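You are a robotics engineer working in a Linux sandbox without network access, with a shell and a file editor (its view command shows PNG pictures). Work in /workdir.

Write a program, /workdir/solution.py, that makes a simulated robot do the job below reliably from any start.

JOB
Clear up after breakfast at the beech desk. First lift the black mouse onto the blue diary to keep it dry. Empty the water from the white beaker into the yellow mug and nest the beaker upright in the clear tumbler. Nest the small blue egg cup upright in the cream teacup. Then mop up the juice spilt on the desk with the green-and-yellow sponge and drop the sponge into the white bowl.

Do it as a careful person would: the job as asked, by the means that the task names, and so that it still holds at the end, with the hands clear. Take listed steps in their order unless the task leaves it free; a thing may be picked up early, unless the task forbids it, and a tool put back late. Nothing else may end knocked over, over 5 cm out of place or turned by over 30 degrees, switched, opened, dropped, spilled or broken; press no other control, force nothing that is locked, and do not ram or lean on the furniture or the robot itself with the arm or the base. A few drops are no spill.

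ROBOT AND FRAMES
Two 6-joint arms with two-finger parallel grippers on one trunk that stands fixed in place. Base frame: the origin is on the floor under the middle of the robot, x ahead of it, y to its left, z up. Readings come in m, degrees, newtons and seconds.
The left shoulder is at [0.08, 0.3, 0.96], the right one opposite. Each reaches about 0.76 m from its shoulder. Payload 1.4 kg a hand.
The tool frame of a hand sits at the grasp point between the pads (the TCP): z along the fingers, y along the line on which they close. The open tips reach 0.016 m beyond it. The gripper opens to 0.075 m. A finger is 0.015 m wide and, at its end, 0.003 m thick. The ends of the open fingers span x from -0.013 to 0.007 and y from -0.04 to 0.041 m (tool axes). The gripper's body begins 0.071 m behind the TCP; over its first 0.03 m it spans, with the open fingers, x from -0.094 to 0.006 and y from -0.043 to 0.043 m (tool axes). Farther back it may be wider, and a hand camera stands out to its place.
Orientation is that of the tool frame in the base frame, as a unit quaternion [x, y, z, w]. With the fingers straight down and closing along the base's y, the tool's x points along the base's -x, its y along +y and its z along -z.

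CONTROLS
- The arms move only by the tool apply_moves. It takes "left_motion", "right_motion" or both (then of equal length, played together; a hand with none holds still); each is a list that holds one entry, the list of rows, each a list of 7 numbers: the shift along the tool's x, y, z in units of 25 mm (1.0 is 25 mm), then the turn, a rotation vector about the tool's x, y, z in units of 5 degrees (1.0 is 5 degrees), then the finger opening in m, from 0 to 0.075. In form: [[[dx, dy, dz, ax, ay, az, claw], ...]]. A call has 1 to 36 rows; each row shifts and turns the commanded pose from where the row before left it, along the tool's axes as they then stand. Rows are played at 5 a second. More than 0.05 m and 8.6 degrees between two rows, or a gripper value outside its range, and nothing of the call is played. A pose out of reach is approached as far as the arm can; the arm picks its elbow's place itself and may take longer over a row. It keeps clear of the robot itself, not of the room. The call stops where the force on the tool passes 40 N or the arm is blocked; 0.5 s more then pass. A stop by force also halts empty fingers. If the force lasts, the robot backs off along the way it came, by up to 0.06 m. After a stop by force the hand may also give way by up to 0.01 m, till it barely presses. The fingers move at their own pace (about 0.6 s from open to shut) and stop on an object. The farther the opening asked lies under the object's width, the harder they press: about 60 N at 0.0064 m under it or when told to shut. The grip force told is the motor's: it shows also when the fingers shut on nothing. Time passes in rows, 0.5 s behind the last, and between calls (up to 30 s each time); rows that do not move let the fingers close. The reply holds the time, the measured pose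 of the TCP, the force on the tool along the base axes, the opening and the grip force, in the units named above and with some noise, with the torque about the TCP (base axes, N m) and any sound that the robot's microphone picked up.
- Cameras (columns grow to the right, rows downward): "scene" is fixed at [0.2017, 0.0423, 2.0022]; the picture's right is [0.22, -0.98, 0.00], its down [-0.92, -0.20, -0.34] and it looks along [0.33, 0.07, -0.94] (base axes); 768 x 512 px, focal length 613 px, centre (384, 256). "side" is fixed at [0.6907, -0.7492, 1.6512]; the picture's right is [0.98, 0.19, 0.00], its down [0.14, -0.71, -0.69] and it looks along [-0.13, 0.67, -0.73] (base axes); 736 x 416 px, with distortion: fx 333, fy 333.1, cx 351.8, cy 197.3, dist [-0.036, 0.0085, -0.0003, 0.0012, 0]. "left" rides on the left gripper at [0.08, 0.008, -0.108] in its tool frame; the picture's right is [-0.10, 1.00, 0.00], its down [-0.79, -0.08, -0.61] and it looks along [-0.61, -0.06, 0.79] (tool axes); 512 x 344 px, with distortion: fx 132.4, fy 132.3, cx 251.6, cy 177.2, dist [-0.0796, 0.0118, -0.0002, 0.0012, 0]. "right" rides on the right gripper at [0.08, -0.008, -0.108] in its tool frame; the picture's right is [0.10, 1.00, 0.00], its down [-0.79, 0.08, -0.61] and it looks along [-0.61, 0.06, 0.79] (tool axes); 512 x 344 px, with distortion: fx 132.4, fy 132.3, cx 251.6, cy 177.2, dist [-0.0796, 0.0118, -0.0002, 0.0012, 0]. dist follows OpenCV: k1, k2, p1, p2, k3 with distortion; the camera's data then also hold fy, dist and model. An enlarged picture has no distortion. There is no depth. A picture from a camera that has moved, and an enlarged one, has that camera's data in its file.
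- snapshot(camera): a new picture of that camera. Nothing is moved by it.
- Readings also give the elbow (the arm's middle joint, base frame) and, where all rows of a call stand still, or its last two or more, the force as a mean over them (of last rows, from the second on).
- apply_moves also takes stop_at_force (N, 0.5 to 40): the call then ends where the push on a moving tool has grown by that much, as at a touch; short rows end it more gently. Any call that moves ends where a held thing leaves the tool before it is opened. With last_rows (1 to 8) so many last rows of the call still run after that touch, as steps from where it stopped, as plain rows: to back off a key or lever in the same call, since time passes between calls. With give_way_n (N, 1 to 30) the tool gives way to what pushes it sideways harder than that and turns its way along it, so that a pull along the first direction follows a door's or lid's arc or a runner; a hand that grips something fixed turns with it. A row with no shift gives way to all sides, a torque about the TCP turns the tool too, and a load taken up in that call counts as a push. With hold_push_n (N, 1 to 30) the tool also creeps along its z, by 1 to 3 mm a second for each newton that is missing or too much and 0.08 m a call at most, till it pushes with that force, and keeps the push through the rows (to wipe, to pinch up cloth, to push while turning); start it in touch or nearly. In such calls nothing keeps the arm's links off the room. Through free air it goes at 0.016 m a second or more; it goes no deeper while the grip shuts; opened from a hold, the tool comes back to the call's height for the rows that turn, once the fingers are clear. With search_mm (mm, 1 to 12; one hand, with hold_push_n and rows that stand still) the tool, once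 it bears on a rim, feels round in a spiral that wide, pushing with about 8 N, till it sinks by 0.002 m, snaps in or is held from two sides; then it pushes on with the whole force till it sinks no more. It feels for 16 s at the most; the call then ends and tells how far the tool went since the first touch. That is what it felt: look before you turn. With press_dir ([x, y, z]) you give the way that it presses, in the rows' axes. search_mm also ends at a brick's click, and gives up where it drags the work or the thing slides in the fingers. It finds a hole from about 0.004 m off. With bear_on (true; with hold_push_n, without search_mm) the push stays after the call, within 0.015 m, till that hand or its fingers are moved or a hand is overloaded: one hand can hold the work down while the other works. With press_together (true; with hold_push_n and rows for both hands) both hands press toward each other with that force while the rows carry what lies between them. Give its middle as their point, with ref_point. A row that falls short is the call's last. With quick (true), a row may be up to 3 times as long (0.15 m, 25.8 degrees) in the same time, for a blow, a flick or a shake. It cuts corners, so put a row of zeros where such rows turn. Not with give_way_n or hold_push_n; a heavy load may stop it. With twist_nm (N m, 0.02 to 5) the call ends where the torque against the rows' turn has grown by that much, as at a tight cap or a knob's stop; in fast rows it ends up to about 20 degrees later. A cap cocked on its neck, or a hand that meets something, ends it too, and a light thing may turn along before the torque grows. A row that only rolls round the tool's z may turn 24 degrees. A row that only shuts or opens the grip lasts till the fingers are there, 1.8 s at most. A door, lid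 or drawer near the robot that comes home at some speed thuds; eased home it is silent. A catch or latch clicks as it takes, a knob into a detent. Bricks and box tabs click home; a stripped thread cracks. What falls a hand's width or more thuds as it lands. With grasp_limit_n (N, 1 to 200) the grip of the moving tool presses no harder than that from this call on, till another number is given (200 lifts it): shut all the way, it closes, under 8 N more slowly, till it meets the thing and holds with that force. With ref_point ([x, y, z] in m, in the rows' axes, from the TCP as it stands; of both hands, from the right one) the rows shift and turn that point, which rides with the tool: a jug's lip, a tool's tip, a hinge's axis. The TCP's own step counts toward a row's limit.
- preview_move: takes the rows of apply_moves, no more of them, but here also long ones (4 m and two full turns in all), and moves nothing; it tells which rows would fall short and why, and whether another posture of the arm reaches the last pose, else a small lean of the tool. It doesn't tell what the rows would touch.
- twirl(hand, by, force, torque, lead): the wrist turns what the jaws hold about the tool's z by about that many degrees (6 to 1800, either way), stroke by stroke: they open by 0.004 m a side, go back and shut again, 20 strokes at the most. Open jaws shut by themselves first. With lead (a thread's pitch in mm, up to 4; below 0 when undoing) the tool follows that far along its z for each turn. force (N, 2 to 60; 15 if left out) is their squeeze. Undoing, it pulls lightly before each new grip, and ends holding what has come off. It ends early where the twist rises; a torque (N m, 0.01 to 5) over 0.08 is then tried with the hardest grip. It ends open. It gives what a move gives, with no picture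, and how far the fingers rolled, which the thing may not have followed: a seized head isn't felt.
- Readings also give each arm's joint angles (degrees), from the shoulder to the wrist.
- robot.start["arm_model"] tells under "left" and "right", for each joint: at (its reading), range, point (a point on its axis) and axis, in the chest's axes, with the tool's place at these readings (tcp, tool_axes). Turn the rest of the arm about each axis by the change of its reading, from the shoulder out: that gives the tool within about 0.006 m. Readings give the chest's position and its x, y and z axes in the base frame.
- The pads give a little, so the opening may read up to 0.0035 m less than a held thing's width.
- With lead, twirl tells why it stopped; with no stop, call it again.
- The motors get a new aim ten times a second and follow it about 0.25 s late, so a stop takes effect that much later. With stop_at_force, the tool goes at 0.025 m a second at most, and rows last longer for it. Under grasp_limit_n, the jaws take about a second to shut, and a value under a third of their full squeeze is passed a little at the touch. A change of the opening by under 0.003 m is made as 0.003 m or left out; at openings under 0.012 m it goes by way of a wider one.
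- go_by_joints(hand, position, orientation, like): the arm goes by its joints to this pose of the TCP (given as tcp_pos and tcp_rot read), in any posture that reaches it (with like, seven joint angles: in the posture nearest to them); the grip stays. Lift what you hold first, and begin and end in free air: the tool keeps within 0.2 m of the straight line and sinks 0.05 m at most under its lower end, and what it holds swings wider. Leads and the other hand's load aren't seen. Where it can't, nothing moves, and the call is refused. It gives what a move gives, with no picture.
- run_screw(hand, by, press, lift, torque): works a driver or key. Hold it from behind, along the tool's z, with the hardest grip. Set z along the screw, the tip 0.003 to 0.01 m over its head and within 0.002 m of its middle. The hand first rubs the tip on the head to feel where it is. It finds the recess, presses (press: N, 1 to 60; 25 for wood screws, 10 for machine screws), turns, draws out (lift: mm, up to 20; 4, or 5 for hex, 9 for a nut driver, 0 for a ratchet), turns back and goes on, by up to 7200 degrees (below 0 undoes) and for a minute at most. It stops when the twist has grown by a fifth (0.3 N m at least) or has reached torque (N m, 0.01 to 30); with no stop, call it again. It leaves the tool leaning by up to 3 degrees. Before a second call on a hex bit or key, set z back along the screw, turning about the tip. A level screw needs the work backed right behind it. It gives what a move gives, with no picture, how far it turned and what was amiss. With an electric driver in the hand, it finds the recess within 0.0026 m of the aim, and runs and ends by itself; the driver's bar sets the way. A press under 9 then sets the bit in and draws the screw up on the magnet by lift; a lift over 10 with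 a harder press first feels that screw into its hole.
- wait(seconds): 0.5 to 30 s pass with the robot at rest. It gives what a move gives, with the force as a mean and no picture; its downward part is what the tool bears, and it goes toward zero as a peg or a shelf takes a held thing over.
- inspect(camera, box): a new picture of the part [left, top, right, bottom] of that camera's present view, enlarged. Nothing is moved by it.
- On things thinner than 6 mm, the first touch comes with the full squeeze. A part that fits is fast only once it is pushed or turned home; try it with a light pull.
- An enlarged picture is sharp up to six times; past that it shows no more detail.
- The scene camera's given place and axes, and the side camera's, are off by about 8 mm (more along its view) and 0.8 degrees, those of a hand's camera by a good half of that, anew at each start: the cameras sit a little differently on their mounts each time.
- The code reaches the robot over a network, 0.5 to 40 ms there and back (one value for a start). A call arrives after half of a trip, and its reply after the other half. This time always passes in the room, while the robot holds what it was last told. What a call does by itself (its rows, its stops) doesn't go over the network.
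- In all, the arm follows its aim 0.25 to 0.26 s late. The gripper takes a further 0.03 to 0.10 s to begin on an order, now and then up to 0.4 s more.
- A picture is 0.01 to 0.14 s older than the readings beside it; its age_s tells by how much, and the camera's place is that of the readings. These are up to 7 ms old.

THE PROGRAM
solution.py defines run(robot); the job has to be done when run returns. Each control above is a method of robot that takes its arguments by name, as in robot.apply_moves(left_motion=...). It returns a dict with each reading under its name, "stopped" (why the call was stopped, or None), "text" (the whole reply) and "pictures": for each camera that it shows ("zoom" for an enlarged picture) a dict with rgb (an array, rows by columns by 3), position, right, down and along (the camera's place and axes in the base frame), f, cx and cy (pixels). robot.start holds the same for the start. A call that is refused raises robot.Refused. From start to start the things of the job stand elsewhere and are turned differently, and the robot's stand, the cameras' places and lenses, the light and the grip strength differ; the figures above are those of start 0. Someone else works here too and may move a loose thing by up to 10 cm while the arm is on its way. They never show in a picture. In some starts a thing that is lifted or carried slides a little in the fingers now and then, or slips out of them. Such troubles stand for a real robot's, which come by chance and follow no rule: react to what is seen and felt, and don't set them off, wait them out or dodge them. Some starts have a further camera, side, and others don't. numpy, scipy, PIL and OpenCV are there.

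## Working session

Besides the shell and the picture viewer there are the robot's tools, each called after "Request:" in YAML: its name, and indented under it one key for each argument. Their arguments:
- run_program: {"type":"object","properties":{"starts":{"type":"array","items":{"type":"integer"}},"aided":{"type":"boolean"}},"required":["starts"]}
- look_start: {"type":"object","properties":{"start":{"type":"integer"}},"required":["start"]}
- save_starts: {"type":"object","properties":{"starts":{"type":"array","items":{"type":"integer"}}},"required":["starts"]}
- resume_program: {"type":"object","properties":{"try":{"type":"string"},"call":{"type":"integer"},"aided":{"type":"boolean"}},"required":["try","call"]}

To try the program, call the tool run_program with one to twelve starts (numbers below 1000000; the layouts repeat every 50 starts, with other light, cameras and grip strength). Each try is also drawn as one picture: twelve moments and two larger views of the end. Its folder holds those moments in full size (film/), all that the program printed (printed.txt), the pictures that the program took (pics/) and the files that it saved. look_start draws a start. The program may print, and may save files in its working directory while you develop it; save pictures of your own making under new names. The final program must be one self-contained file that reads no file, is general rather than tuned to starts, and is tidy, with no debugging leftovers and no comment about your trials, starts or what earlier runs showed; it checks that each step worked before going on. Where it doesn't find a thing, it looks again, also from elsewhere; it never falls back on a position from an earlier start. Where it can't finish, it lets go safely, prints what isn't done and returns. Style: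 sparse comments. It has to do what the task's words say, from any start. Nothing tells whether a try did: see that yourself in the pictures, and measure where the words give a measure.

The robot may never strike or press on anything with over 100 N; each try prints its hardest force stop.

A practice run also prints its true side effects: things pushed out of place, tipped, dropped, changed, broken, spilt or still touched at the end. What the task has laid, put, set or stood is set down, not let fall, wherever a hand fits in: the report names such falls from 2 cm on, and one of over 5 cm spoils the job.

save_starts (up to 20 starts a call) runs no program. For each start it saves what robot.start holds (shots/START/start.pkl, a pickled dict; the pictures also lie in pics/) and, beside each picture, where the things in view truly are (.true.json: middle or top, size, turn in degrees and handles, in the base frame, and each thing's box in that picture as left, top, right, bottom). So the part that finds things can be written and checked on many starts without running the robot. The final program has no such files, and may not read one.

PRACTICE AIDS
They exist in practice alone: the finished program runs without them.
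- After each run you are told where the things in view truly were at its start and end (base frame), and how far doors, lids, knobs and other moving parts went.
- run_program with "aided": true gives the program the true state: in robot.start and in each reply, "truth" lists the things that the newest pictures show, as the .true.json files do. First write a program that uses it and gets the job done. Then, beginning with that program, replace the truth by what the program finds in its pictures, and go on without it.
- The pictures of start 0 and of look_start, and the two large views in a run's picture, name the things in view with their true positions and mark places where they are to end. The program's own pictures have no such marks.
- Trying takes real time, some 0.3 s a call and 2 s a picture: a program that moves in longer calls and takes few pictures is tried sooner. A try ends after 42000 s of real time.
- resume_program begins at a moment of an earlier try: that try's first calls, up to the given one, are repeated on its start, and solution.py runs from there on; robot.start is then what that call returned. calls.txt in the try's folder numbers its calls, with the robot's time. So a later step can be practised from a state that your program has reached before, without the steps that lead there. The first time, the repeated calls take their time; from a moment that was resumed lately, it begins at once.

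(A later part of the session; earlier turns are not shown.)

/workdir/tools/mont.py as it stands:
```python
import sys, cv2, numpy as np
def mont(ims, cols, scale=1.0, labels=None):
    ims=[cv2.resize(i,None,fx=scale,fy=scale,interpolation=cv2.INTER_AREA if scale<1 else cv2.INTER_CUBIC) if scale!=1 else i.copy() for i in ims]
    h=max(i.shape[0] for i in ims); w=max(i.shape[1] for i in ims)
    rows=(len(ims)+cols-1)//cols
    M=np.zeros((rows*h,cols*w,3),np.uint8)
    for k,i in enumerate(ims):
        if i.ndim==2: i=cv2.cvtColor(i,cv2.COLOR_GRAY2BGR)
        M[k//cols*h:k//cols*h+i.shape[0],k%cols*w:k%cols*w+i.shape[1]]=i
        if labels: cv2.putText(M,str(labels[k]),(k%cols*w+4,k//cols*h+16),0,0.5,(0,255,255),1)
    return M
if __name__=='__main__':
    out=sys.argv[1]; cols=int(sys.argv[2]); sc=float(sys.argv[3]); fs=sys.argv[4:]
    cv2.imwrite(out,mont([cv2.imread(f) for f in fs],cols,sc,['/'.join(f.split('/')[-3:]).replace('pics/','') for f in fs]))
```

```bash
cd /workdir && cat src/h_job.py; cat exp/e2.py; cat lib/tail.py; cat lib/dev.py; cat build.py
```

```text
# ---------------------------------------------------------------- the job

class Job:
    def __init__(self, robot):
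        self.robot = robot
        self.offsets = Offsets()
        self.hands = [Hand(robot, name, self.offsets) for name in ("left", "right")]
        self.scene = Scene()
        self.lift = None
        self.puddle = None
        self.poured = self.mopped = False
        self.doubted = set()

    # -- seeing

    def zoom(self, camera, box):
        return self.robot.inspect(camera=camera, box=[int(v) for v in box])["pictures"]["zoom"]

    def overhead(self):
        whole = self.robot.snapshot(camera="scene")["pictures"]["scene"]
        view, tiles = View(whole), []
        x, y = grid(np.arange(0.46, 0.79, 0.02), np.arange(-0.6, 0.7, 0.02))
        seen = view.project(np.c_[x, y, 0 * x + DESK + 0.04])
        for corner in np.array(grid(range(3), range(3))).T * view.size * 0.325:
            if np.all((seen > corner + 8) & (seen < corner + view.size * 0.35 - 8), 1).any():
                tiles.append(self.zoom("scene", np.r_[corner, corner + view.size * 0.35]))
        return whole, tiles

    def survey(self):
        """Draws the hands back and finds everything from above."""
        for hand in self.hands:
            self.park(hand)
        pictures = self.overhead()
        if self.lift is None:
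            finder = Finder(plan_view(*pictures))
            self.lift = finder.height_error(list(self.locate(finder).values()))
        finder = Finder(plan_view(*pictures, self.lift))
        scene = self.scene
        scene.things = self.locate(finder)
        things = list(scene.things.values())
        for name in HANDLE:
            if name in scene.things:
                scene.things[name].handle = finder.handle(scene.things[name], things)
        scene.view, scene.edge = finder.view, scene.edge or finder.front_edge()
        scene.clutter = finder.clutter(things, scene.edge)
        return finder

    def locate(self, finder):
        found, self.scene.hosts = {}, {}
        held = [hand.held.name for hand in self.hands if hand.held]
        for name in NAMES:
            if name in held:
                continue
            host = found.get(HOSTS.get(name))
            thing = finder.guest(name, host) if host else None
            if thing:
                self.scene.hosts[name] = host.name
            thing = thing or finder.find(name, [other for other in found.values() if other.name != "beaker" or name != "tumbler"])
            if thing:
                found[name] = thing
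        return found

    def hand_view(self, hand):
        """The hand camera's picture, placed in tool axes, with the hand itself masked."""
        view = tool_view(self.zoom(hand.name, WIDE_BOX), *hand.read)
        view.p = view.p + hand.mount
        for block in hand_blocks(hand.width):
            paint(view, view.hidden, block)
        return view

    def look_at_load(self, hand, view):
        """Finds how the held thing lies in the fingers."""
        seen = copy.copy(view)
        spread = np.diag(np.square([0.006, 0.001, 0.006, 0.04, 0.12, 0.05]))
        fit(seen, [hand.held], {}, spread, np.zeros(3), start=search(seen, [hand.held], spread, np.zeros(3)))
        share, size = agreement(seen, [hand.held]).get(hand.held.name, (0, 0))
        if share > 0.45 and size > 20:
            back = view.R @ seen.R.T
            hand.held = hand.held.moved(view.p + back @ (hand.held.p - seen.p), back @ hand.held.R)
        for piece in hand.held.pieces():
            paint(view, view.hidden, piece)
        view.hidden = cv2.dilate(view.hidden, disc(3))

    def look(self, hand, focus=None):
        """Finds the hand's true pose from the things in its picture, and checks that they have stayed."""
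        view = self.hand_view(hand)
        if hand.held:
            self.look_at_load(hand, view)
        spread = self.offsets.fade(hand, hand.q)
        p, R = hand.pose
        place, axes = p + R @ view.p, R @ view.R
        view.p, view.R = place, axes
        things = [thing.moved() for name, thing in self.scene.things.items() if name not in self.scene.hosts]
        loose = {thing.name: np.array([0.001, 0.001, 0, 0, 0, 0 if thing.name in CUPS else 0.015]) for thing in things}
        if focus:
            loose[focus] *= 2.5
        _, left = fit(view, things, loose, spread, p, start=search(view, things, spread, p))
        shares = agreement(view, things)
        if sum(share * min(size, 60) for share, size in shares.values()) > 25:
            rotation = view.R @ axes.T
            self.offsets.learn(hand, hand.q, np.r_[view.p - rotation @ (place - p) - p, turn_of(rotation)], left)
            for thing in things:
                if thing.name == focus and shares.get(focus, (0, 0))[0] > 0.4:
                    self.scene.things[focus] = thing
        for thing in things:
            share, size = shares.get(thing.name, (1, 0))
            if share < 0.25 and size > 25 and norm((thing.p - p)[:2]) < 0.13 and thing.name not in self.doubted:
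                self.doubted.add(thing.name)
                raise Trouble("the %s is not where it was" % thing.name)

    def get_ready(self, hand):
        """Finds where the hand's camera sits, and roughly where the hand is."""
        if hand.mount is not None:
            return
        places = np.array([[0.45, hand.side * y, 0.925] for y in np.arange(0.14, 0.5, 0.03)])
        behind = places[:, None] * [1, 1, 0] + [[x, y, DESK] for x in (0.07, 0.11) for y in (-0.08, 0.08)]
        dark = self.scene.things.get("mouse")
        order = np.abs(np.abs(places[:, 1]) - 0.32) - (10 * np.minimum(gap(dark, behind).min(1), 0.04) if dark else 0)
        best = 0, np.zeros(3)
        for k in np.argsort(order)[:6:2]:
            hand.move((places[k], tool(0, 5)), speed=0.22)
            error, share = mount_error(tool_view(self.zoom(hand.name, FINGER_BOX), *hand.read), hand.width)
            best = max(best, (share, error), key=lambda pair: pair[0])
            if share > 0.6:
                break
        hand.mount = best[1]
        hand.move((np.array([0.53, hand.side * 0.24, 1.0]), tool(-8 * hand.side, 30)), speed=0.22)
        self.look(hand)

    # -- moving

    def park(self, hand):
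        p, R = hand.pose
        goal = np.array([0.3, hand.side * 0.3, 0.96]), tool(0, 15)
        if hand.held:
            goal = np.array([0.4, hand.side * 0.36, 1.0]), about(2, -bearing(np.cross(R[:, 1], UP))) @ R
        if norm(p - goal[0]) < 0.04:
            return
        if self.scene.view is None:
            hand.move(goal, speed=0.22)
        else:
            hand.travel(self.scene, goal, self.pace(hand), must=True)

    def pace(self, hand):
        if hand.held is None:
            return 0.22
        return 0.09 if hand.held.name == "beaker" and not self.poured else 0.15

    def approach(self, hand, aim, focus):
        """Brings the hand to aim(), with a look on the way if that leads down between things."""
        poses = hand.free_route(self.scene, aim())
        if way_length(*poses[-2:]) > 0.025:
            hand.move(*poses[:-1], speed=self.pace(hand))
            self.look(hand, focus)
            poses = poses[-1:]
        hand.move(*poses[:-1], aim(), speed=self.pace(hand))
        self.look(hand, focus)

    def line_up(self, hand, aim, focus, within=0.0025):
        for _ in range(3):
            hand.settle(aim(), within * 0.7)
            self.look(hand, focus)
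            if norm(aim()[0] - hand.pose[0]) < within:
                break

    def following(self, name, p, R):
        """A pose that goes along with a thing as looks find it more exactly."""
        first = self.scene.things[name]

        def aim(lift=0.0):
            now = self.scene.things[name]
            rotation = now.R @ first.R.T
            return now.p + rotation @ (p - first.p) + UP * lift, rotation @ R
        return aim

    def need(self, *names):
        for name in names:
            if name not in self.scene.things:
                raise Trouble("the %s is not in sight" % name)
        return [self.scene.things[name] for name in names]

    def nudge(self, hand, name, opening, poses):
        aim = self.following(name, *poses[0])
        hand.opening = opening
        self.approach(hand, lambda: aim(0.035), name)
        self.line_up(hand, lambda: aim(0.012), name, 0.004)
        shift = aim()[0] - poses[0][0] - UP * PRESS
        hand.move((poses[0][0] + shift, poses[0][1]), speed=0.04, pressing=True)
        hand.move(*[(p + shift, R) for p, R in poses[1:]], speed=0.08, pressing=True)
        hand.rise(0.05)

    def take(self, name, later):
        """Picks a thing up, so that what comes later is easy. Returns the hand."""
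        for hand in self.hands:
            if hand.held:
                return hand
        for _ in range(4):
            thing, = self.need(name)
            for hand in sorted(self.hands, key=lambda h: -h.side * thing.p[1] - 0.12 * h.side * (name == "beaker")):
                self.get_ready(hand)
                cost, p, R = best_grip(hand, self.scene, thing, later)
                poses = None
                if cost > 7 and name in PRESS_OPENING:
                    _, opening, poses = nudging(hand, self.scene, thing, later, cost - 2)
                if poses or p is not None:
                    break
                self.park(hand)
            else:
                raise Trouble("the %s is out of reach" % name)
            if not poses:
                self.grasp(hand, name, p, R)
                return hand
            self.nudge(hand, name, opening, poses)
            self.survey()
        raise Trouble("the %s would not turn" % name)

    def grasp(self, hand, name, p, R):
        aim = self.following(name, p, R)
        hand.opening = OPEN
        self.approach(hand, lambda: aim(HOVER), name)
        self.line_up(hand, lambda: aim(0.032), name)
        self.line_up(hand, aim, name, 0.0035)
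        hand.grip(0, 2, grasp_limit_n=GRIP_FORCE[name])
        hand.held = in_hand(self.scene.things.pop(name), *hand.pose)
        hand.held.p[1] -= (hand.held.p - hand.held.R[:, 2] * (hand.held.p @ hand.held.R[:, 2]))[1]
        hand.rise(0.025, 0.06)
        self.look(hand)

    def put(self, hand, host_name):
        """Stands the held thing on or in its host and lets go."""
        host, = self.need(host_name)
        cost, over, _, _ = placing(hand, self.scene, hand.held, host)
        if cost > NO / 2:
            raise Trouble("the %s is out of reach" % host_name)
        self.approach(hand, self.following(host_name, *over), host_name)
        cost, over, there, short = placing(hand, self.scene, hand.held, self.scene.things[host_name], hand.pose[1])
        seat = self.following(host_name, *hand.carried_at(there))

        def aim(lift):
            return hand_pose(hand.held, *seat(lift))

        clear = over[0][2] - there[0][2]
        self.line_up(hand, lambda: aim(clear - 0.008), host_name, 0.003)
        if clear > 0.05:
            self.line_up(hand, lambda: aim(0.02), host_name, 0.003)
        hand.move(aim(0 if short else -0.003), speed=0.05, pressing=True)
        name, width = hand.held.name, hand.width
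        hand.grip(width + 0.009 if host_name in ("teacup", "tumbler") else OPEN, 2)
        self.scene.things[name], self.scene.hosts[name], hand.held = hand.carried(), host_name, None
        hand.rise(0.055, 0.08)
        hand.opening = OPEN

    def pour(self, hand):
        mug, = self.need("mug")
        cost, plan = pouring(hand, self.scene, hand.held, mug)
        if cost > NO / 2:
            raise Trouble("the mug is out of reach")

        def poses():
            return list(zip(*pour_poses(hand.held, self.scene.things["mug"], *plan)))

        self.approach(hand, lambda: poses()[0], "mug")
        self.line_up(hand, lambda: poses()[0], "mug", 0.004)
        hand.move(*poses()[1:], speed=0.1)
        self.robot.wait(seconds=1.5)
        hand.move(*poses()[-2::-1], speed=0.2)
        self.poured = True

    def mop(self, hand):
        pass

    # -- the steps

    def move_into(self, name):
        host = HOSTS[name]
        if self.scene.hosts.get(name) == host:
            return True
        self.need(host)

        def later(hand, scene, held):
            cost = placing(hand, scene, held, scene.things[host])[0]
            if name == "beaker" and not self.poured and cost < NO / 2:
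                cost += pouring(hand, scene, held, self.need("mug")[0])[0]
            return cost

        hand = self.take(name, later)
        if name == "beaker" and not self.poured:
            self.pour(hand)
        if name == "sponge" and not self.mopped:
            self.mop(hand)
        self.put(hand, host)
        return False

    def run(self, names=("mouse", "beaker", "egg cup", "sponge")):
        self.survey()
        for name in names:
            for _ in range(3):
                try:
                    if self.move_into(name):
                        break
                except Trouble as trouble:
                    print(trouble)
                self.survey()


HOSTS = {"mouse": "diary", "beaker": "tumbler", "egg cup": "teacup", "sponge": "bowl"}
PRESS = 0.012


def run(robot):
    Job(robot).run()
def main(job):
    F=job.survey(); sc=job.scene
    W=[w for w in F.wet(list(sc.things.values()),sc.edge) if w[:,0].mean()<0.75 and abs(w[:,1].mean())<0.55]; W=max(W,key=len); c=W.mean(0); log('puddle',c*1000,len(W))
    film(job,'m0',c,0.09,('scene',))
    def later(hand,scene,held): return placing(hand,scene,held,scene.things['bowl'])[0]
    hand=job.take('sponge',later)
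    h0=hpb(hand.carried().R@DOWN)[0]; yaw=0 if abs(wrap(hand.carried().yaw))<90 else 180
    def at(dx,dy,z): return hand_pose(hand.held,c+[dx,dy,z],about(2,yaw))
    def away(tag):
        hand.rise(0.04); job.look(hand); p,R=hand.pose; hand.move((p+UP*0.06,R),(p+[-0.17,0.0,0.08],R)); film(job,tag,c,0.09,('scene',))
    def down(dx,dy,z):
        hand.travel(sc,at(dx,dy,0.03),0.15); job.look(hand); hand.move(at(dx,dy,0.0),speed=0.04); hand.move(at(dx,dy,z),speed=0.04,pressing=True)
    down(0,0.025,-0.008); r=job.robot.wait(seconds=1); log('mean',r['left_mean force']); job.look(hand); film(job,'press',hand,0.08,('side',)); away('m1')
    down(-0.005,0.035,-0.012); hand.move(at(-0.005,-0.01,-0.012),speed=0.05,pressing=True); job.look(hand); away('m2')
    down(0.01,0.035,-0.012); hand.move(at(0.01,-0.02,-0.012),at(-0.01,-0.02,-0.012),at(-0.01,0.035,-0.012),at(0.01,0.035,-0.012),at(0,0,-0.012),speed=0.05,pressing=True); job.look(hand); away('m3')
    job.put(hand,'bowl'); job.survey()


# ===== dev harness =====
import pickle, time, traceback, sys, os
np.set_printoptions(precision=1,suppress=True,linewidth=200)
_L=open('log.txt','w'); _N=[0]; _T=[0.]
def log(*a): print('%6.1f'%_T[0],*a,file=_L,flush=True)
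def hpb(R):
    h=np.degrees(np.arctan2(-R[0,1],R[1,1])); L=about(2,-h)@R@DOWN; return np.array([h,np.degrees(np.arctan2(-L[0,2],L[0,0])),np.degrees(np.arcsin(R[2,1]))])
def _draw(view,things):
    img=np.clip(view.rgb*1.3,0,255).astype(np.uint8)[...,::-1].copy(); img[view.hidden>.5,0]=np.minimum(img[view.hidden>.5,0].astype(int)+40,255)
    for t in things:
        P=tumbler_lines(view,t)[0] if t.name=='tumbler' else outline(view,t)[0]
        for u in view.project(P): cv2.circle(img,tuple(np.round(u*4).astype(int)),3,(255,0,255),-1,shift=2)
    return img
_ag=agreement; _last=[]
def agreement(view,things,only=None):
    r=_ag(view,things,only)
    if only is None and view.size[0]<900: _last.append((_draw(view,things),r))
    return r
def _wrap(cls,name,before=None,after=None):
    f=getattr(cls,name)
    def g(self,*a,**k):
        st=before(self,*a,**k) if before else None
        try: r=f(self,*a,**k); return r
        finally:
            if after: after(self,st,*a,**k)
    setattr(cls,name,g)
def _lb(job,hand,focus=None): _last.clear(); return hand.pose,(job.scene.things[focus].p if focus in job.scene.things else None),hand.held
def _la(job,st,hand,focus=None):
    _N[0]+=1; (p0,R0),f0,h0=st; p,R=hand.pose
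    if _last: cv2.imwrite('look%03d.jpg'%_N[0],np.minimum(_last[0][0],_last[-1][0])//2+np.maximum(_last[0][0],_last[-1][0])//2 if len(_last)>1 else _last[0][0])
    s='look%03d %s d%s r%s'%(_N[0],hand.name[0],(p-p0)*1000,np.degrees(turn_of(R@R0.T)))
    if f0 is not None and focus in job.scene.things: s+=' f%s'%((job.scene.things[focus].p-f0)[:2]*1000)
    if h0 is not None and hand.held: 
        o=lambda h:h.p-h.R[:,2]*(h.p@h.R[:,2]); s+=' held%s%s w%.1f'%(-(hand.held.R.T@hand.held.p)*1000,np.degrees(turn_of(hand.held.R@h0.R.T)),hand.width*1000)
    log(s,' '.join('%s:%.2f/%d'%(n[:3],a,b) for _,r in _last for n,(a,b) in r.items() if b>15))
_wrap(Job,'look',_lb,_la)
def _ma(hand,st,*poses,**k):
    p,R=hand.pose; log('  move',hand.name[0],len(poses),poses[-1][0]*1000,hpb(poses[-1][1]),'err',(p-poses[-1][0])*1000,'%.1f'%np.degrees(norm(turn_of(R.T@poses[-1][1]))),'F',np.array(hand.reading[hand.name+'_contact_force']))
_wrap(Hand,'move',None,_ma)
_wrap(Hand,'grip',None,lambda h,st,o,*a,**k:log('  grip',h.name[0],'%.1f -> %.1f F %.1f'%(o*1000,h.width*1000,h.reading[h.name+'_gripper_force'])))
def _sa(job,st):
    _N[0]+=1; sc=job.scene
    if sc.view is None: return
    im=_draw(sc.view,list(sc.things.values())); cv2.imwrite('survey%03d.jpg'%_N[0],im)
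    log('survey%03d'%_N[0],sc.hosts,'missing',[n for n in NAMES if n not in sc.things],' '.join('%s(%.0f,%.0f%s)'%(n[:3],*t.p[:2]*1000,'' if n in CUPS else ',%.0f'%t.yaw) for n,t in sc.things.items()))
_wrap(Job,'survey',None,_sa)
for _n in ('nudge','grasp','put','pour','mop','get_ready'): _wrap(Job,_n,lambda j,h,*a,_n=_n,**k:log('==',_n,h.name,a[0] if a and isinstance(a[0],str) else ''))
_ti=Trouble.__init__
def _tinit(self,*a): log('!! Trouble',*a); _ti(self,*a)
Trouble.__init__=_tinit
class Spy:
    def __init__(s,r): s.r=r; s.start=r.start; s.Refused=r.Refused; s.pics=[]; s.moves=[]; s.cost={}
    def __getattr__(s,n):
        f=getattr(s.r,n)
        def g(**k):
            t0=time.time(); r=f(**k); c=s.cost.setdefault(n+k.get('camera','')[:1],[0,0]); c[0]+=1; c[1]+=int(time.time()-t0+.5)
            if n not in('inspect','preview_move'): s.moves.append((n,k,{a:b for a,b in r.items() if a not in('pictures','truth')}))
            _T[0]=r.get('time',_T[0]) or _T[0]
            if n in('inspect','snapshot'): s.pics.append((_T[0],_N[0]+1,k,r['pictures'],r.get('truth')))
            for key in r:
                if 'sound' in key and r[key]: log('SOUND',r[key])
            return r
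        return g
def film(job,tag,hand=None,half=0.13,cams=('side','scene')):
    "outside views of the hand"
    p=hand.pose[0] if hand is not None and not isinstance(hand,np.ndarray) else hand
    for c in cams:
        if c in job.robot.start['pictures']:
            v=View(job.robot.start['pictures'][c]); u=v.project(p); d=half*v.f/v.depth(p)
            box=np.clip(np.r_[u-d,u+d],0,np.r_[v.size,v.size]-1)
            try: cv2.imwrite('film_%s_%s.jpg'%(tag,c),job.zoom(c,box)['rgb'][...,::-1])
            except Exception as e: log('film',e)
EXTRA
def run(robot):
    spy=Spy(robot); t0=time.time()
    try: main(Job(spy))
    except Exception: log(traceback.format_exc()); print(traceback.format_exc()[-600:])
    finally: pickle.dump([p for p in spy.pics if p[2]['camera']!='side'],open('pics.pkl','wb')); pickle.dump((spy.moves,{a:b for a,b in robot.start.items() if a!='pictures'}),open('moves.pkl','wb')); log(spy.cost); print('sim %.0f real %.0f'%(_T[0],time.time()-t0))
import glob,sys,pickle,types
sys.path.insert(0,'/workdir/tools')
def source(): return ''.join(open(f).read() for f in sorted(glob.glob('/workdir/src/*.py')))
open('/tmp/built_%d.py'%__import__('os').getpid(),'w').write(source())
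exec(compile(source(),'/tmp/built_%d.py'%__import__('os').getpid(),'exec'))
from mont import mont
np.set_printoptions(precision=3,suppress=True,linewidth=200)
TN={'computer mouse':'mouse','tape water cup':'beaker','cereal bowl':'bowl'}
def true_things(lst):
    out={}
    for t in lst:
        n=TN.get(t['name'],t['name'])
        if n not in PIECES: continue
        c=np.array(t['centre']); yaw=t.get('yaw',0)
        if n=='mouse': yaw+=90
        if n in('mug','teacup'): c=c-level(float(yaw))*{'mug':0.019,'teacup':0.0128}[n]
        if n=='diary': yaw=yaw+2
        if n=='sponge':
            k=np.array(t['corners']); e=max([k[1]-k[0],k[2]-k[1]],key=lambda v:np.hypot(*v[:2])); yaw=bearing(e); c=k.mean(0)
        out[n]=Thing(n,[c[0],c[1],t['foot_top_z'][0] if 'foot_top_z' in t else DESK],about(2,yaw))
        if 'handles' in t: out[n].handle=bearing(np.array(t['handles'][0])-c)
    return out
def start_truth(s):
    import json
    out={}
    for c in ['right','left','side','scene']:
        try: out.update(true_things(json.load(open(f'/workdir/shots/{s}/pics/000_{c}.true.json'))['things']))
        except FileNotFoundError: pass
    return out
def draw(view,things,scale=1,img=None,col=(255,0,255)):
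    if img is None: img=cv2.resize(np.clip(view.rgb*1.2,0,255).astype(np.uint8)[...,::-1],None,fx=scale,fy=scale,interpolation=cv2.INTER_CUBIC)
    for t in things:
        P,n=outline(view,t)
        for u in view.project(P):
            if view.within(u): cv2.circle(img,tuple(np.round(((u+.5)*scale-.5)*4).astype(int)),3,col,-1,shift=2)
    return img
def fake(s):
    "scene + hands from a saved start (truth for things, start snapshot for clutter)"
    st=pickle.load(open(f'/workdir/shots/{s}/start.pkl','rb')); T=start_truth(s)
    sc=Scene(); sc.things=T; v=plan_view(st['pictures']['scene'],[]); F=Finder(v)
    found=[t for t in (F.find(n,[]) for n in ('mug','teacup','mouse','beaker','sponge')) if t and norm(t.p-T[t.name].p)<0.05]
    v.p=v.p+np.median([T[t.name].p-t.p for t in found],0)
    sc.view=v; sc.edge=F.front_edge(); sc.clutter=F.clutter([t.moved() for t in T.values()],(sc.edge[0]+[0.19,0,0],sc.edge[1]))
    O=Offsets(); rb=types.SimpleNamespace(start=st)
    return sc,Hand(rb,'left',O),Hand(rb,'right',O)
def hpb(R):
    h=np.degrees(np.arctan2(-R[0,1],R[1,1])); L=about(2,-h)@R@DOWN; return h,np.degrees(np.arctan2(-L[0,2],L[0,0])),np.degrees(np.arcsin(R[2,1]))
import sys,glob
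src=''.join(open(f).read() for f in sorted(glob.glob('/workdir/src/*.py')))
if len(sys.argv)>1:
    extra=open(sys.argv[1]).read() if sys.argv[1]!='dev' else 'def main(job): job.run()\n'
    src+=open('/workdir/lib/tail.py').read().replace('EXTRA\n',extra)
open('/workdir/solution.py','w').write(src); compile(src,'s','exec')
```

```bash
cd /workdir && ls runs/009_start3 runs/009_start6 && cat runs/009_start3/log.txt && cat runs/009_start6/log.txt; python3 tools/mont.py view/a.png 5 0.6 runs/009_start3/film_m?_scene.jpg runs/009_start3/film_press_side.jpg runs/009_start6/film_m?_scene.jpg runs/009_start6/film_press_side.jpg
```

```text
runs/009_start3:
calls.txt
film
film.png
film_m0_scene.jpg
film_m1_scene.jpg
film_m2_scene.jpg
film_m3_scene.jpg
film_press_side.jpg
log.txt
look002.jpg
look003.jpg
look004.jpg
look005.jpg
look006.jpg
look007.jpg
look008.jpg
look009.jpg
look010.jpg
look011.jpg
look012.jpg
look013.jpg
look014.jpg
look015.jpg
look016.jpg
look017.jpg
look018.jpg
look019.jpg
moves.pkl
pics
pics.pkl
printed.txt
solution.py
survey001.jpg
survey020.jpg

runs/009_start6:
calls.txt
film
film.png
film_m0_scene.jpg
film_m1_scene.jpg
film_m2_scene.jpg
film_m3_scene.jpg
film_press_side.jpg
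log.txt
look002.jpg
look003.jpg
look004.jpg
look006.jpg
look007.jpg
look008.jpg
look009.jpg
look010.jpg
look011.jpg
look012.jpg
look013.jpg
look014.jpg
look015.jpg
look016.jpg
look017.jpg
look018.jpg
look019.jpg
look020.jpg
look021.jpg
look022.jpg
look023.jpg
moves.pkl
pics
pics.pkl
printed.txt
solution.py
survey001.jpg
survey005.jpg
survey024.jpg
   1.7   move l 1 [300. 300. 960.] [-0. 15.  0.] err [-2.5 -0.4 -1. ] 0.5 F [3.7 0.  1.1]
   3.4   move r 1 [ 300. -300.  960.] [-0. 15.  0.] err [-3.2  0.6 -0.1] 0.5 F [ 3.7 -0.6  1.9]
   3.4 survey001 {} missing [] dia(523,-489,4) bow(540,432) tea(582,-200) mug(589,-64) tum(567,161) bea(589,51) egg(510,-351) mou(622,-345,155) spo(679,254,164)
   3.4 puddle [526.3 267.6 790. ] 657
   3.4 == get_ready left 
   8.5   move l 1 [450. 320. 925.] [-0.  5.  0.] err [-0.8 -1.8 -0.8] 0.2 F [-6.5 -1.1 -1.8]
  10.5   move l 1 [ 530.  240. 1000.] [-8. 30.  0.] err [2.8 1.8 1.9] 0.5 F [-3.6  1.2 -4. ]
  10.5 look002 l d[-7.6  2.6 -2.8] r[-3.   1.4  2.8] bow:1.00/75 bea:0.97/35 spo:0.74/27 mug:0.79/36 tea:0.71/30 mou:0.38/16 tum:0.79/90
  10.5 == grasp left sponge
  12.9   move l 3 [678.9 253.7 870.5] [-15.8  40.   -0. ] err [0.6 0.4 5.2] 0.5 F [-16.1   0.5  -1.4]
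  12.9 look003 l d[ 0.3 -2.3  1.1] r[ 0.3 -0.4 -0.1] f[0.4 1.2] spo:0.93/69 bea:0.29/37
  14.4   move l 1 [679.3 254.9 847.5] [-16.  40.   0.] err [-1.4  1.3 -3. ] 0.4 F [-15.1  -0.6  -0.1]
  15.1   move l 1 [679.3 254.9 847.5] [-16.  40.   0.] err [-0.8 -1.2 -0.6] 0.6 F [-15.4   1.2  -1.2]
  15.1 look004 l d[2.  1.8 0.1] r[0.3 0.  0.9] f[ 1.9 -0.2] spo:0.84/65 bea:0.81/32
  16.6   move l 1 [681.1 254.7 815.5] [-15.7  40.    0. ] err [-1.1  1.6 -6.4] 0.6 F [ 9.3 -0.7 -1. ]
  17.3   move l 1 [681.1 254.7 815.5] [-15.7  40.    0. ] err [-5.2 -0.5 -6.7] 1.6 F [-2.6  0.6 -0.8]
  18.2   move l 1 [681.1 254.7 815.5] [-15.7  40.    0. ] err [-1.5  0.2 -5. ] 0.6 F [-8.6  1.1 -0.9]
  18.9   move l 1 [681.1 254.7 815.5] [-15.7  40.    0. ] err [ 1.9 -1.6  2.5] 0.4 F [-7.4  0.4 -2.1]
  18.9 look005 l d[ 0.2  0.3 -2.8] r[-0.1 -0.3 -0.4] f[-1.5 -0.5] spo:0.83/53 bea:0.51/30
  19.9   move l 1 [679.6 254.2 815.5] [-16.  40.   0.] err [-2.2  0.4  1.4] 0.3 F [-7.3 -0.1 -1.4]
  20.6   move l 1 [679.6 254.2 815.5] [-16.  40.   0.] err [ 7.6 -0.7 14.8] 2.0 F [-9.8  1.2  1.3]
  21.8   move l 1 [679.6 254.2 815.5] [-16.  40.   0.] err [-0.9  0.7 -1.6] 0.1 F [-15.4   0.5   1.2]
  21.8 look006 l d[-1.4 -1.2  1. ] r[-0.  -0.1 -0.4] f[-0.   1.3] spo:0.73/48 bea:0.41/34
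  25.4   grip l 0.0 -> 39.5 F 6.9
  27.0   move l 1 [679.8 253.7 841.4] [-16.5  40.4   0. ] err [-2.8  0.1 -5.9] 1.0 F [-9.2  1.  -2.4]
  27.0 look007 l d[0.9 0.1 1. ] r[-0.2  0.2  0.3] held[ 1.3  0.  29. ][ 0.3  3.7 -0. ] w36.7 spo:0.62/50 bea:0.78/34
  29.4   move l 3 [525.  292.5 849. ] [-0.2 44.1  0.2] err [-3.2 -0.6  0.5] 0.3 F [ 5.1 -1.5  0.5]
  29.4 look008 l d[-2.7 -1.9 -3.3] r[-1.  -0.  -0.2] held[ 1.2  0.  33.3][-0.   0.8  0.1] w36.7 spo:0.72/52 bow:0.66/84 bea:0.62/50 mug:0.81/21
  31.2   move l 1 [525.  292.5 823.3] [-0.2 45.   0.2] err [-2.5  1.   0.7] 0.3 F [2.7 0.1 0.6]
  32.3   move l 1 [525.  292.5 815.3] [-0.2 45.   0.2] err [-0.2  0.1  0.9] 0.2 F [-4.8  0.7  1.6]
  33.8 mean [-3.91, 0.38, 1.28]
  33.8 look009 l d[1.4 0.4 2.6] r[1.2 0.4 0.1] held[ 1.1 -0.  30.9][-0.7  1.9  1.5] w36.7 spo:0.72/51 bow:0.58/67 bea:0.51/55 mug:0.56/16
  35.4   move l 1 [526.2 293.  858.7] [-0.1 44.5  1.6] err [-2.5  0.1 -4.1] 0.8 F [ 0.2 -0.8 -3.8]
  35.4 look010 l d[-0.2  0.5 -1.2] r[-0.1 -0.1 -0. ] held[ 0.8 -0.1 32.6][-0.1 -1.6 -0.9] w36.7 spo:0.75/52 bow:0.74/88 bea:0.60/52 mug:0.42/19
  38.2   move l 2 [353.5 293.5 933.4] [-0.1 43.8  1.6] err [-1.8  0.   0.5] 0.4 F [3.3 0.8 1. ]
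  40.8   move l 3 [520.4 302.7 852.6] [-0.4 45.3 -0.8] err [-0.7  2.6  2.2] 0.7 F [-5.5 -0.7 -0.1]
  40.8 look011 l d[-0.2 -1.1  2.2] r[-0.5 -0.3 -0.2] held[ 1.4 -0.  33. ][ 0.3 -0.3 -0.1] w36.7 spo:0.67/52 bow:0.66/88 bea:0.62/50 mug:0.88/19
  43.0   move l 1 [519.9 302.6 823. ] [-0.2 45.  -0.6] err [-1.4 -0.5 -2. ] 0.2 F [-1.   1.2  1.6]
  44.1   move l 1 [519.9 302.6 811. ] [-0.2 45.  -0.6] err [2.3 0.  4.3] 1.1 F [-2.4  0.3  4. ]
  46.2   move l 1 [519.9 257.6 811. ] [-0.2 45.  -0.6] err [7.  4.9 5.8] 1.8 F [-1.7  2.6  2.4]
  46.2 look012 l d[0.9 1.5 0.2] r[0.2 0.  0.5] held[ 0.5  0.7 30.6][0.8 7.2 3.6] w36.8 spo:0.74/53 bow:0.55/63 bea:0.88/50 mug:0.77/23
  47.9   move l 1 [527.7 264.  856.9] [ 0.7 46.5  0.4] err [ 0.  -0.1 -3. ] 0.4 F [-1.   0.7 -3.7]
  47.9 look013 l d[-2.2  0.3 -3.4] r[-0.6  0.1  0.2] held[-1.5 -0.1 31.8][-1.  -5.8 -3.6] w36.7 spo:0.62/53 bow:0.62/76 bea:0.84/52 mug:0.79/25
  50.7   move l 2 [355.6 264.1 930.5] [ 0.9 46.  -0.2] err [-2.5 -0.6  1.2] 0.4 F [3.6 0.4 1.8]
  53.2   move l 3 [537.7 302.7 851.8] [-0.3 46.4 -0.6] err [0.5 2.6 3.2] 0.9 F [-5.7 -1.2  0.7]
  53.2 look014 l d[ 0.  -0.  -2.3] r[ 0.2  0.  -0.5] held[ 1.1  0.1 33.3][ 0.6 -1.1 -0. ] w36.7 spo:0.67/52 bow:0.62/91 bea:0.56/57
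  55.2   move l 1 [535.1 302.5 823.3] [ 0.2 45.3 -0.2] err [-0.8  0.5 -0.5] 0.3 F [-1.2 -0.4  2.4]
  56.3   move l 1 [535.1 302.5 811.3] [ 0.2 45.3 -0.2] err [1.6 0.2 2.1] 0.4 F [1.1 0.5 3.1]
  61.3   move l 5 [525.1 267.5 811.3] [ 0.2 45.3 -0.2] err [4.5 2.8 3.2] 1.0 F [ 1.7 -0.3  0.2]
  61.3 look015 l d[ 1.6 -0.1  5. ] r[ 0.2 -0.1  0.2] held[ 0.9  0.4 29.9][ 0.9 -2.   0.7] w36.7 spo:0.62/50 bow:0.59/64 bea:0.77/55 mug:0.82/20
  62.9   move l 1 [531.2 270.2 859.5] [ 0.8 46.2  0.3] err [ 0.6 -0.   0.7] 0.0 F [-3.2 -0.2 -2.1]
  62.9 look016 l d[ 0.2 -0.3 -0.2] r[-0.  -0.1 -0.2] held[ 2.7  0.4 33.4][-0.1  1.  -0.6] w36.7 spo:0.71/52 bow:0.78/79 bea:0.68/54 mug:0.73/21
  65.7   move l 2 [362.  269.9 940. ] [ 0.6 46.3  0.3] err [ 0.4 -0.3 -0.3] 0.3 F [ 3.5 -0.5  0.8]
  65.7 == put left bowl
  68.8   move l 3 [537.9 431.  911.4] [12.9 44.3  0.2] err [-0.   1.4  1.3] 0.3 F [-7.5 -2.5 -1.3]
  68.8 look017 l d[-0.  -1.1  0.5] r[-0.1  0.1  0. ] f[-0.6  1.3] held[ 0.2  0.1 33.1][-0.2  1.9 -0.8] w36.7 spo:0.70/53 bow:0.94/83
  69.8   move l 1 [539.7 433.1 903.1] [12.2 46.1  0.6] err [-1.1  0.4 -1.2] 0.4 F [ 0.8 -0.5  2.2]
  69.8 look018 l d[-0.1  0.3 -0.1] r[-0.1  0.1 -0. ] f[-0.2  0.1] held[-0.2  0.  32.5][-0.2 -0.3 -0.1] w36.7 spo:0.73/53 bow:0.99/84
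  71.6   move l 1 [539.8 433.4 854.5] [12.  45.8  0.5] err [ 0.1 -0.2 -0.4] 0.4 F [ 1.9 -0.1  1.7]
  71.6 look019 l d[ 0.2  0.2 -0.6] r[ 0.3  0.1 -0. ] f[-0.6  0. ] held[-0.2  0.  32.5][0. 0. 0.] w36.7 spo:0.17/50 bow:0.80/81
  73.0   move l 1 [539.3 433.4 834.5] [12.  45.8  0.5] err [1.9 0.7 3.6] 0.7 F [-0.7 -1.7  2.9]
  74.1   grip l 75.0 -> 74.7 F 0.0
  76.0   move l 1 [541.1 434.1 893. ] [12.  46.5  0.5] err [ 1.5 -0.5 -0.4] 0.3 F [ 0.  -1.  -2.2]
  78.5   move l 3 [300. 300. 960.] [-0. 15.  0.] err [-2.   0.8 -0.2] 0.3 F [-0.2  0.  -0.6]
  78.5 survey020 {'sponge': 'bowl'} missing [] dia(523,-489,4) bow(540,432) tea(582,-200) mug(589,-64) tum(567,161) bea(589,51) egg(510,-351) mou(622,-345,155) spo(541,435,15)
  78.5 {'apply_moves': [40, 801], 'snapshots': [2, 4], 'inspects': [17, 38], 'inspectl': [19, 35], 'wait': [1, 17]}
   1.8   move l 1 [300. 300. 960.] [-0. 15.  0.] err [-1.2  0.5 -0.9] 0.6 F [ 2.4 -0.4  0.1]
   4.1   move r 1 [ 300. -300.  960.] [-0. 15.  0.] err [-4.2 -0.6 -1.3] 0.6 F [ 3.5 -1.2  1.9]
   4.1 survey001 {} missing [] dia(513,-482,5) bow(603,539) tea(562,-201) mug(537,35) tum(582,152) bea(639,-1) egg(476,-347) mou(616,-348,14) spo(699,309,101)
   4.1 puddle [514.5 274.4 790. ] 657
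   4.1 == get_ready left 
   9.0   move l 1 [450. 320. 925.] [-0.  5.  0.] err [-0.5 -0.2  2.2] 0.4 F [-9.3 -2.2 -2.4]
  11.0   move l 1 [ 530.  240. 1000.] [-8. 30.  0.] err [ 2.2  1.4 -0.8] 0.3 F [-5.2  0.6 -3.8]
  11.0 look002 l d[-19.2  12.3  -1.8] r[-2.4  0.9  0.1] mug:0.84/46 spo:0.66/26 bow:1.00/60 bea:0.67/21 tea:0.31/34 mou:0.81/16 tum:0.83/90
  11.0 == nudge left sponge
  15.6   move l 3 [690.1 308.8 871.9] [ 3.2 45.   0. ] err [ 3.9 -1.2  9.6] 1.6 F [-14.8   0.3  -1.3]
  15.6 look003 l d[-2.2 -2.9 -2. ] r[ 0.3 -0.1 -0. ] f[1.2 1.4] spo:0.91/64
  17.0   move l 1 [691.3 310.2 848.9] [ 3.4 45.  -0. ] err [-1.3 -1.3 -6.1] 0.5 F [-11.    0.1   0.4]
  17.7   move l 1 [691.3 310.2 848.9] [ 3.4 45.  -0. ] err [ 2.3 -0.2  6.4] 0.5 F [10.8 -0.4  0. ]
  18.4   move l 1 [691.3 310.2 848.9] [ 3.4 45.  -0. ] err [-1.9  0.8 -6.6] 0.7 F [-10.5  -0.5  -1. ]
  19.2   move l 1 [691.3 310.2 848.9] [ 3.4 45.  -0. ] err [ 1.  -0.8  3.2] 0.3 F [-5.8  0.2 -2.6]
  19.2 look004 l d[-0.9  0.5 -0.5] r[ 0.2 -0.2  0. ] f[ 1.  -0.2] spo:0.72/59
  21.2   move l 1 [692.3 310.  824.9] [ 3.2 45.   0. ] err [ 2.9  0.8 10.5] 1.1 F [-4.8  0.1  3. ]
  25.3   move l 4 [625.1 303.1 824.9] [48.2 45.   0. ] err [ 6.2  1.9 11.1] 2.2 F [-6.6  2.5  1.6]
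  27.1   move l 1 [631.3 305.  886.1] [48.7 46.4 -1.6] err [-0.5  0.7 -0.9] 0.4 F [-2.7  0.2 -2.8]
  29.8   move l 3 [300. 300. 960.] [-0. 15.  0.] err [-2.   0.6  2.9] 0.3 F [ 3.1 -1.5  1.1]
  29.8 survey005 {} missing [] dia(513,-482,5) bow(603,539) tea(562,-201) mug(537,35) tum(582,152) bea(639,-1) egg(476,-347) mou(616,-348,13) spo(639,307,146)
  29.8 == get_ready left 
  29.8 == grasp left sponge
  34.4   move l 3 [638.7 307.4 870.5] [-33.6  40.    0. ] err [-1.1 -1.9  7.2] 0.6 F [-16.3  -2.   -0.9]
  34.4 look006 l d[ 1.9 -1.   1.9] r[-0.1  0.1  0.3] f[ 0.1 -0.5] spo:0.92/65 mug:0.58/60 bea:0.82/31
  36.1   move l 1 [638.8 306.9 847.5] [-33.7  40.    0. ] err [ 0.6 -0.3 -0.8] 0.2 F [-6.1 -1.   1.7]
  36.1 look007 l d[-0.   0.2  0.5] r[-0.2  0.2  0. ] f[ 0.1 -0.7] spo:0.81/61 mug:0.63/58 bea:0.75/28
  37.5   move l 1 [638.9 306.3 815.5] [-33.9  40.    0. ] err [ 1.1  0.  -0.7] 0.2 F [6.3 0.3 1.2]
  37.5 look008 l d[ 0.5  0.2 -3. ] r[-0.1 -0.8  0.1] f[-2.  -0.1] spo:0.77/46 mug:0.47/55 bea:0.80/21
  38.4   move l 1 [636.9 306.2 815.5] [-34.3  40.    0. ] err [ 2.3 -0.6  5.6] 0.3 F [-8.3 -0.7 -0.7]
  39.1   move l 1 [636.9 306.2 815.5] [-34.3  40.    0. ] err [ 0.7  0.3 -0. ] 0.3 F [-6.  -0.4  1. ]
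  39.1 look009 l d[-0.  -0.4 -0.5] r[-0.  -0.2 -0.2] f[-0.4  0.5] spo:0.81/46 mug:0.54/61 bea:0.88/20
  42.6   grip l 0.0 -> 38.2 F 7.3
  44.1   move l 1 [638.7 306.  840.7] [-34.4  40.9  -0. ] err [-3.2 -0.4 -9.6] 1.5 F [ 1.  -0.6 -3.4]
  44.1 look010 l d[-0.1 -0.3 -0.1] r[ 0.3  0.  -0.1] held[-0.6 -0.1 31.1][-0.7 -0.4  0.8] w35.5 spo:0.66/49 mug:0.49/61 bea:0.66/25
  47.2   move l 3 [515.2 299.4 851.1] [ 0.9 40.5 -1.1] err [1.2 0.1 9.4] 0.8 F [3.4 0.4 1.1]
  47.2 look011 l d[ 0.6  1.1 -2.5] r[0.4 1.2 0. ] held[-1.  -0.5 31.6][ 0.2  1.  -2.8] w35.5 spo:0.45/49 mug:0.67/42 bow:0.71/68 bea:0.65/26
  49.5   move l 1 [515.5 299.8 821.6] [-1.1 41.5  0.9] err [-1.2  0.9 -2.5] 0.8 F [-0.4  0.1  2.2]
  50.4   move l 1 [515.5 299.8 813.6] [-1.1 41.5  0.9] err [0.2 0.4 1.5] 0.4 F [-0.8  0.9  3.5]
  52.0 mean [-1.54, 0.73, 3.14]
  52.0 look012 l d[ 0.7 -0.5  2.6] r[-0.5  0.3 -0.1] held[ 2.2 -0.3 29.6][0.5 1.4 1.1] w35.5 spo:0.72/47 bow:0.62/63 mug:0.81/44 bea:0.82/25
  53.7   move l 1 [516.5 299.7 857.6] [-1.1 41.6  0.6] err [-1.4 -0.2 -4.6] 0.5 F [-0.4  0.5 -2.5]
  53.7 look013 l d[-0.7 -0.5 -0.7] r[0.1 0.4 0.2] held[ 3.2 -0.3 32.4][ 0.1 -1.9  0.5] w35.5 spo:0.61/47 mug:0.68/46 bow:0.63/66 bea:0.58/24
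  56.6   move l 2 [344.4 298.9 932.4] [-1.  40.8  0.7] err [-1.5  0.2 -0.5] 0.5 F [4.7 1.8 1.2]
  59.2   move l 3 [506.3 309.7 852.4] [ 0.4 41.1  0.2] err [1.  0.5 3.5] 0.6 F [-5.6  0.   2.1]
  59.2 look014 l d[ 0.1 -1.6  1. ] r[-0.   0.1 -0.3] held[ 3.3 -0.4 32.3][-0.1 -0.5 -0.3] w35.5 spo:0.59/47 bow:0.64/72 mug:0.72/44 bea:0.86/24
  61.4   move l 1 [506.2 309.8 822.3] [ 0.2 40.7  0.4] err [-2.2 -0.4 -2. ] 0.2 F [-3.3 -0.8  2.1]
  62.6   move l 1 [506.2 309.8 810.3] [ 0.2 40.7  0.4] err [ 2.9 -0.3  5.7] 0.7 F [-4.8 -1.3  4.4]
  64.7   move l 1 [506.2 264.8 810.3] [ 0.2 40.7  0.4] err [5.6 9.  6.5] 2.2 F [-2.6  3.   2.5]
  64.7 look015 l d[0.5 2.2 0.2] r[ 0.3 -0.1  0.4] held[ 2.   0.2 27.8][1.6 2.4 2. ] w35.7 spo:0.72/46 mug:0.88/49 bow:0.60/61 bea:0.91/22
  66.4   move l 1 [512.2 275.9 857. ] [ 1.6 42.2  2. ] err [-2.2  1.  -5.7] 0.8 F [-0.4  0.9 -3.3]
  66.4 look016 l d[-0.5 -0.9 -1. ] r[-0.1  0.4 -0.1] held[-0.7 -0.5 30.5][-1.  -0.1 -2.6] w35.5 spo:0.55/48 mug:0.74/49 bow:0.70/64 bea:0.99/22
  69.2   move l 2 [339.5 276.  930.3] [ 1.7 41.1  1.9] err [-1.3 -0.1 -0.5] 0.5 F [5.2 1.  1.6]
  71.8   move l 3 [525.2 309.8 850.5] [ 0.2 43.   1.3] err [ 0.8 -0.7  2.4] 0.6 F [-4.2 -0.7  0.6]
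  71.8 look017 l d[-0.4  0.5 -0.4] r[-0.1 -0.2 -0.4] held[ 1.8 -0.3 32.8][ 0.1 -2.8  0.2] w35.5 spo:0.51/48 bow:0.68/69 mug:0.69/38 bea:0.27/27
  73.9   move l 1 [522.7 309.6 822.8] [ 0.4 40.2  1.3] err [-1.1 -0.8 -0.4] 0.4 F [-3.9  0.7  0.9]
  75.0   move l 1 [522.7 309.6 810.8] [ 0.4 40.2  1.3] err [1.8 0.7 5.5] 0.6 F [-0.7 -1.   4.3]
  80.0   move l 5 [512.7 274.6 810.8] [ 0.4 40.2  1.3] err [7.  7.8 6.2] 2.2 F [5.  1.6 1. ]
  80.0 look018 l d[0.9 0.9 0.5] r[ 0.  -0.   0.6] held[ 2.5  0.  28.5][0.4 2.  3.1] w35.5 spo:0.71/46 mug:0.86/44 bow:0.59/62 bea:0.96/26
  81.7   move l 1 [520.6 283.3 857.5] [ 1.6 42.2  2.1] err [-1.9  1.1 -3.4] 0.6 F [-0.8  0.1 -3.3]
  81.7 look019 l d[-0.4 -1.1 -0.4] r[-0.   0.2 -0.2] held[ 3.3 -0.4 34.5][-0.4  1.  -2.3] w35.5 spo:0.54/48 mug:0.69/46 bow:0.68/64 bea:0.71/24
  84.5   move l 2 [348.4 283.3 933.7] [ 1.3 41.3  2. ] err [-1.1  0.2 -0.9] 0.5 F [3.2 0.5 1.7]
  84.5 == put left bowl
  88.2   move l 3 [599.8 537.7 912.5] [25.  43.2  0.8] err [-0.9 -0.4  2.7] 0.2 F [-9.5 -2.5 -1.1]
  88.2 look020 l d[ 0.4 -3.  -1.8] r[-0.3 -0.5 -0.1] f[-0.1  2.8] held[ 0.1 -0.4 33.5][0.6 2.8 0.2] w35.5 spo:0.69/49 bow:0.96/72
  89.2   move l 1 [602.6 541.8 903.5] [25.6 46.   1. ] err [-3.2 -0.7 -7. ] 0.9 F [ 1.9 -0.3 -1.3]
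  89.9   move l 1 [602.6 541.8 903.5] [25.6 46.   1. ] err [-2.  -2.6 -3.9] 0.8 F [-1.7 -1.  -2.7]
  90.7   move l 1 [602.6 541.8 903.5] [25.6 46.   1. ] err [1.3 1.1 2.2] 0.4 F [-6.  -2.1 -2.3]
  91.4   move l 1 [602.6 541.8 903.5] [25.6 46.   1. ] err [-1.9 -1.7 -3.1] 0.4 F [9.5 3.8 0.4]
  91.4 look021 l d[-0.3  0.8 -1.3] r[ 0.   0.1 -0. ] f[ 0.4 -0.2] held[-0.8 -0.5 34.2][-0.1  0.8  0.3] w35.5 spo:0.69/50 bow:0.89/74
  92.2   move l 1 [603.7 542.  904.2] [25.7 46.8  0.7] err [-0.9 -0.  -3.6] 0.3 F [6.9 2.7 0.1]
  93.0   move l 1 [603.7 542.  904.2] [25.7 46.8  0.7] err [-1.4 -1.4 -1.5] 0.6 F [-0.5 -0.2 -1.9]
  93.7   move l 1 [603.7 542.  904.2] [25.7 46.8  0.7] err [ 0.1  2.3 -0.2] 0.6 F [ 1.2  0.3 -2.1]
  94.5   move l 1 [603.7 542.  904.2] [25.7 46.8  0.7] err [-0.6 -0.8  1.8] 0.4 F [-0.8 -0.6 -2.1]
  94.5 look022 l d[-0.2  0.6 -0.3] r[0.1 0.1 0. ] f[ 0.4 -0.7] held[-0.5 -0.4 33.2][ 0.4 -0.6  0. ] w35.5 spo:0.67/50 bow:0.94/79
  96.5   move l 1 [603.9 541.1 855.2] [26.  46.2  1. ] err [0.4 0.7 6.7] 0.6 F [0.5 0.3 1.2]
  97.2   move l 1 [603.9 541.1 855.2] [26.  46.2  1. ] err [ 0.9 -0.1 -1.6] 0.2 F [-12.9  -3.5  -0.7]
  97.2 look023 l d[-0.3  0.5  0.4] r[-0.3  0.  -0. ] f[ 0.6 -0.4] held[-0.5 -0.4 33.2][0. 0. 0.] w35.5 spo:0.08/50 bow:0.81/77
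  98.7   move l 1 [604.5 540.7 835.2] [26.  46.2  1. ] err [1.8 0.3 2.8] 0.7 F [0.9 2.1 2.3]
  99.8   grip l 75.0 -> 74.6 F 0.0
 101.7   move l 1 [606.  541.  890.9] [26.1 46.6  1.3] err [-1.1 -0.6 -4.5] 0.4 F [-0.3 -0.4 -2.8]
 104.7   move l 3 [300. 300. 960.] [-0. 15.  0.] err [ 0.  -1.1  0. ] 0.6 F [4.7 0.6 1.3]
 104.7 survey024 {'sponge': 'bowl'} missing [] dia(513,-482,5) bow(603,539) tea(562,-201) mug(537,35) tum(582,152) bea(639,-1) egg(476,-347) mou(616,-348,13) spo(606,542,30)
 104.7 {'apply_moves': [52, 1050], 'snapshots': [3, 6], 'inspects': [14, 39], 'inspectl': [22, 45], 'wait': [1, 18]}
```

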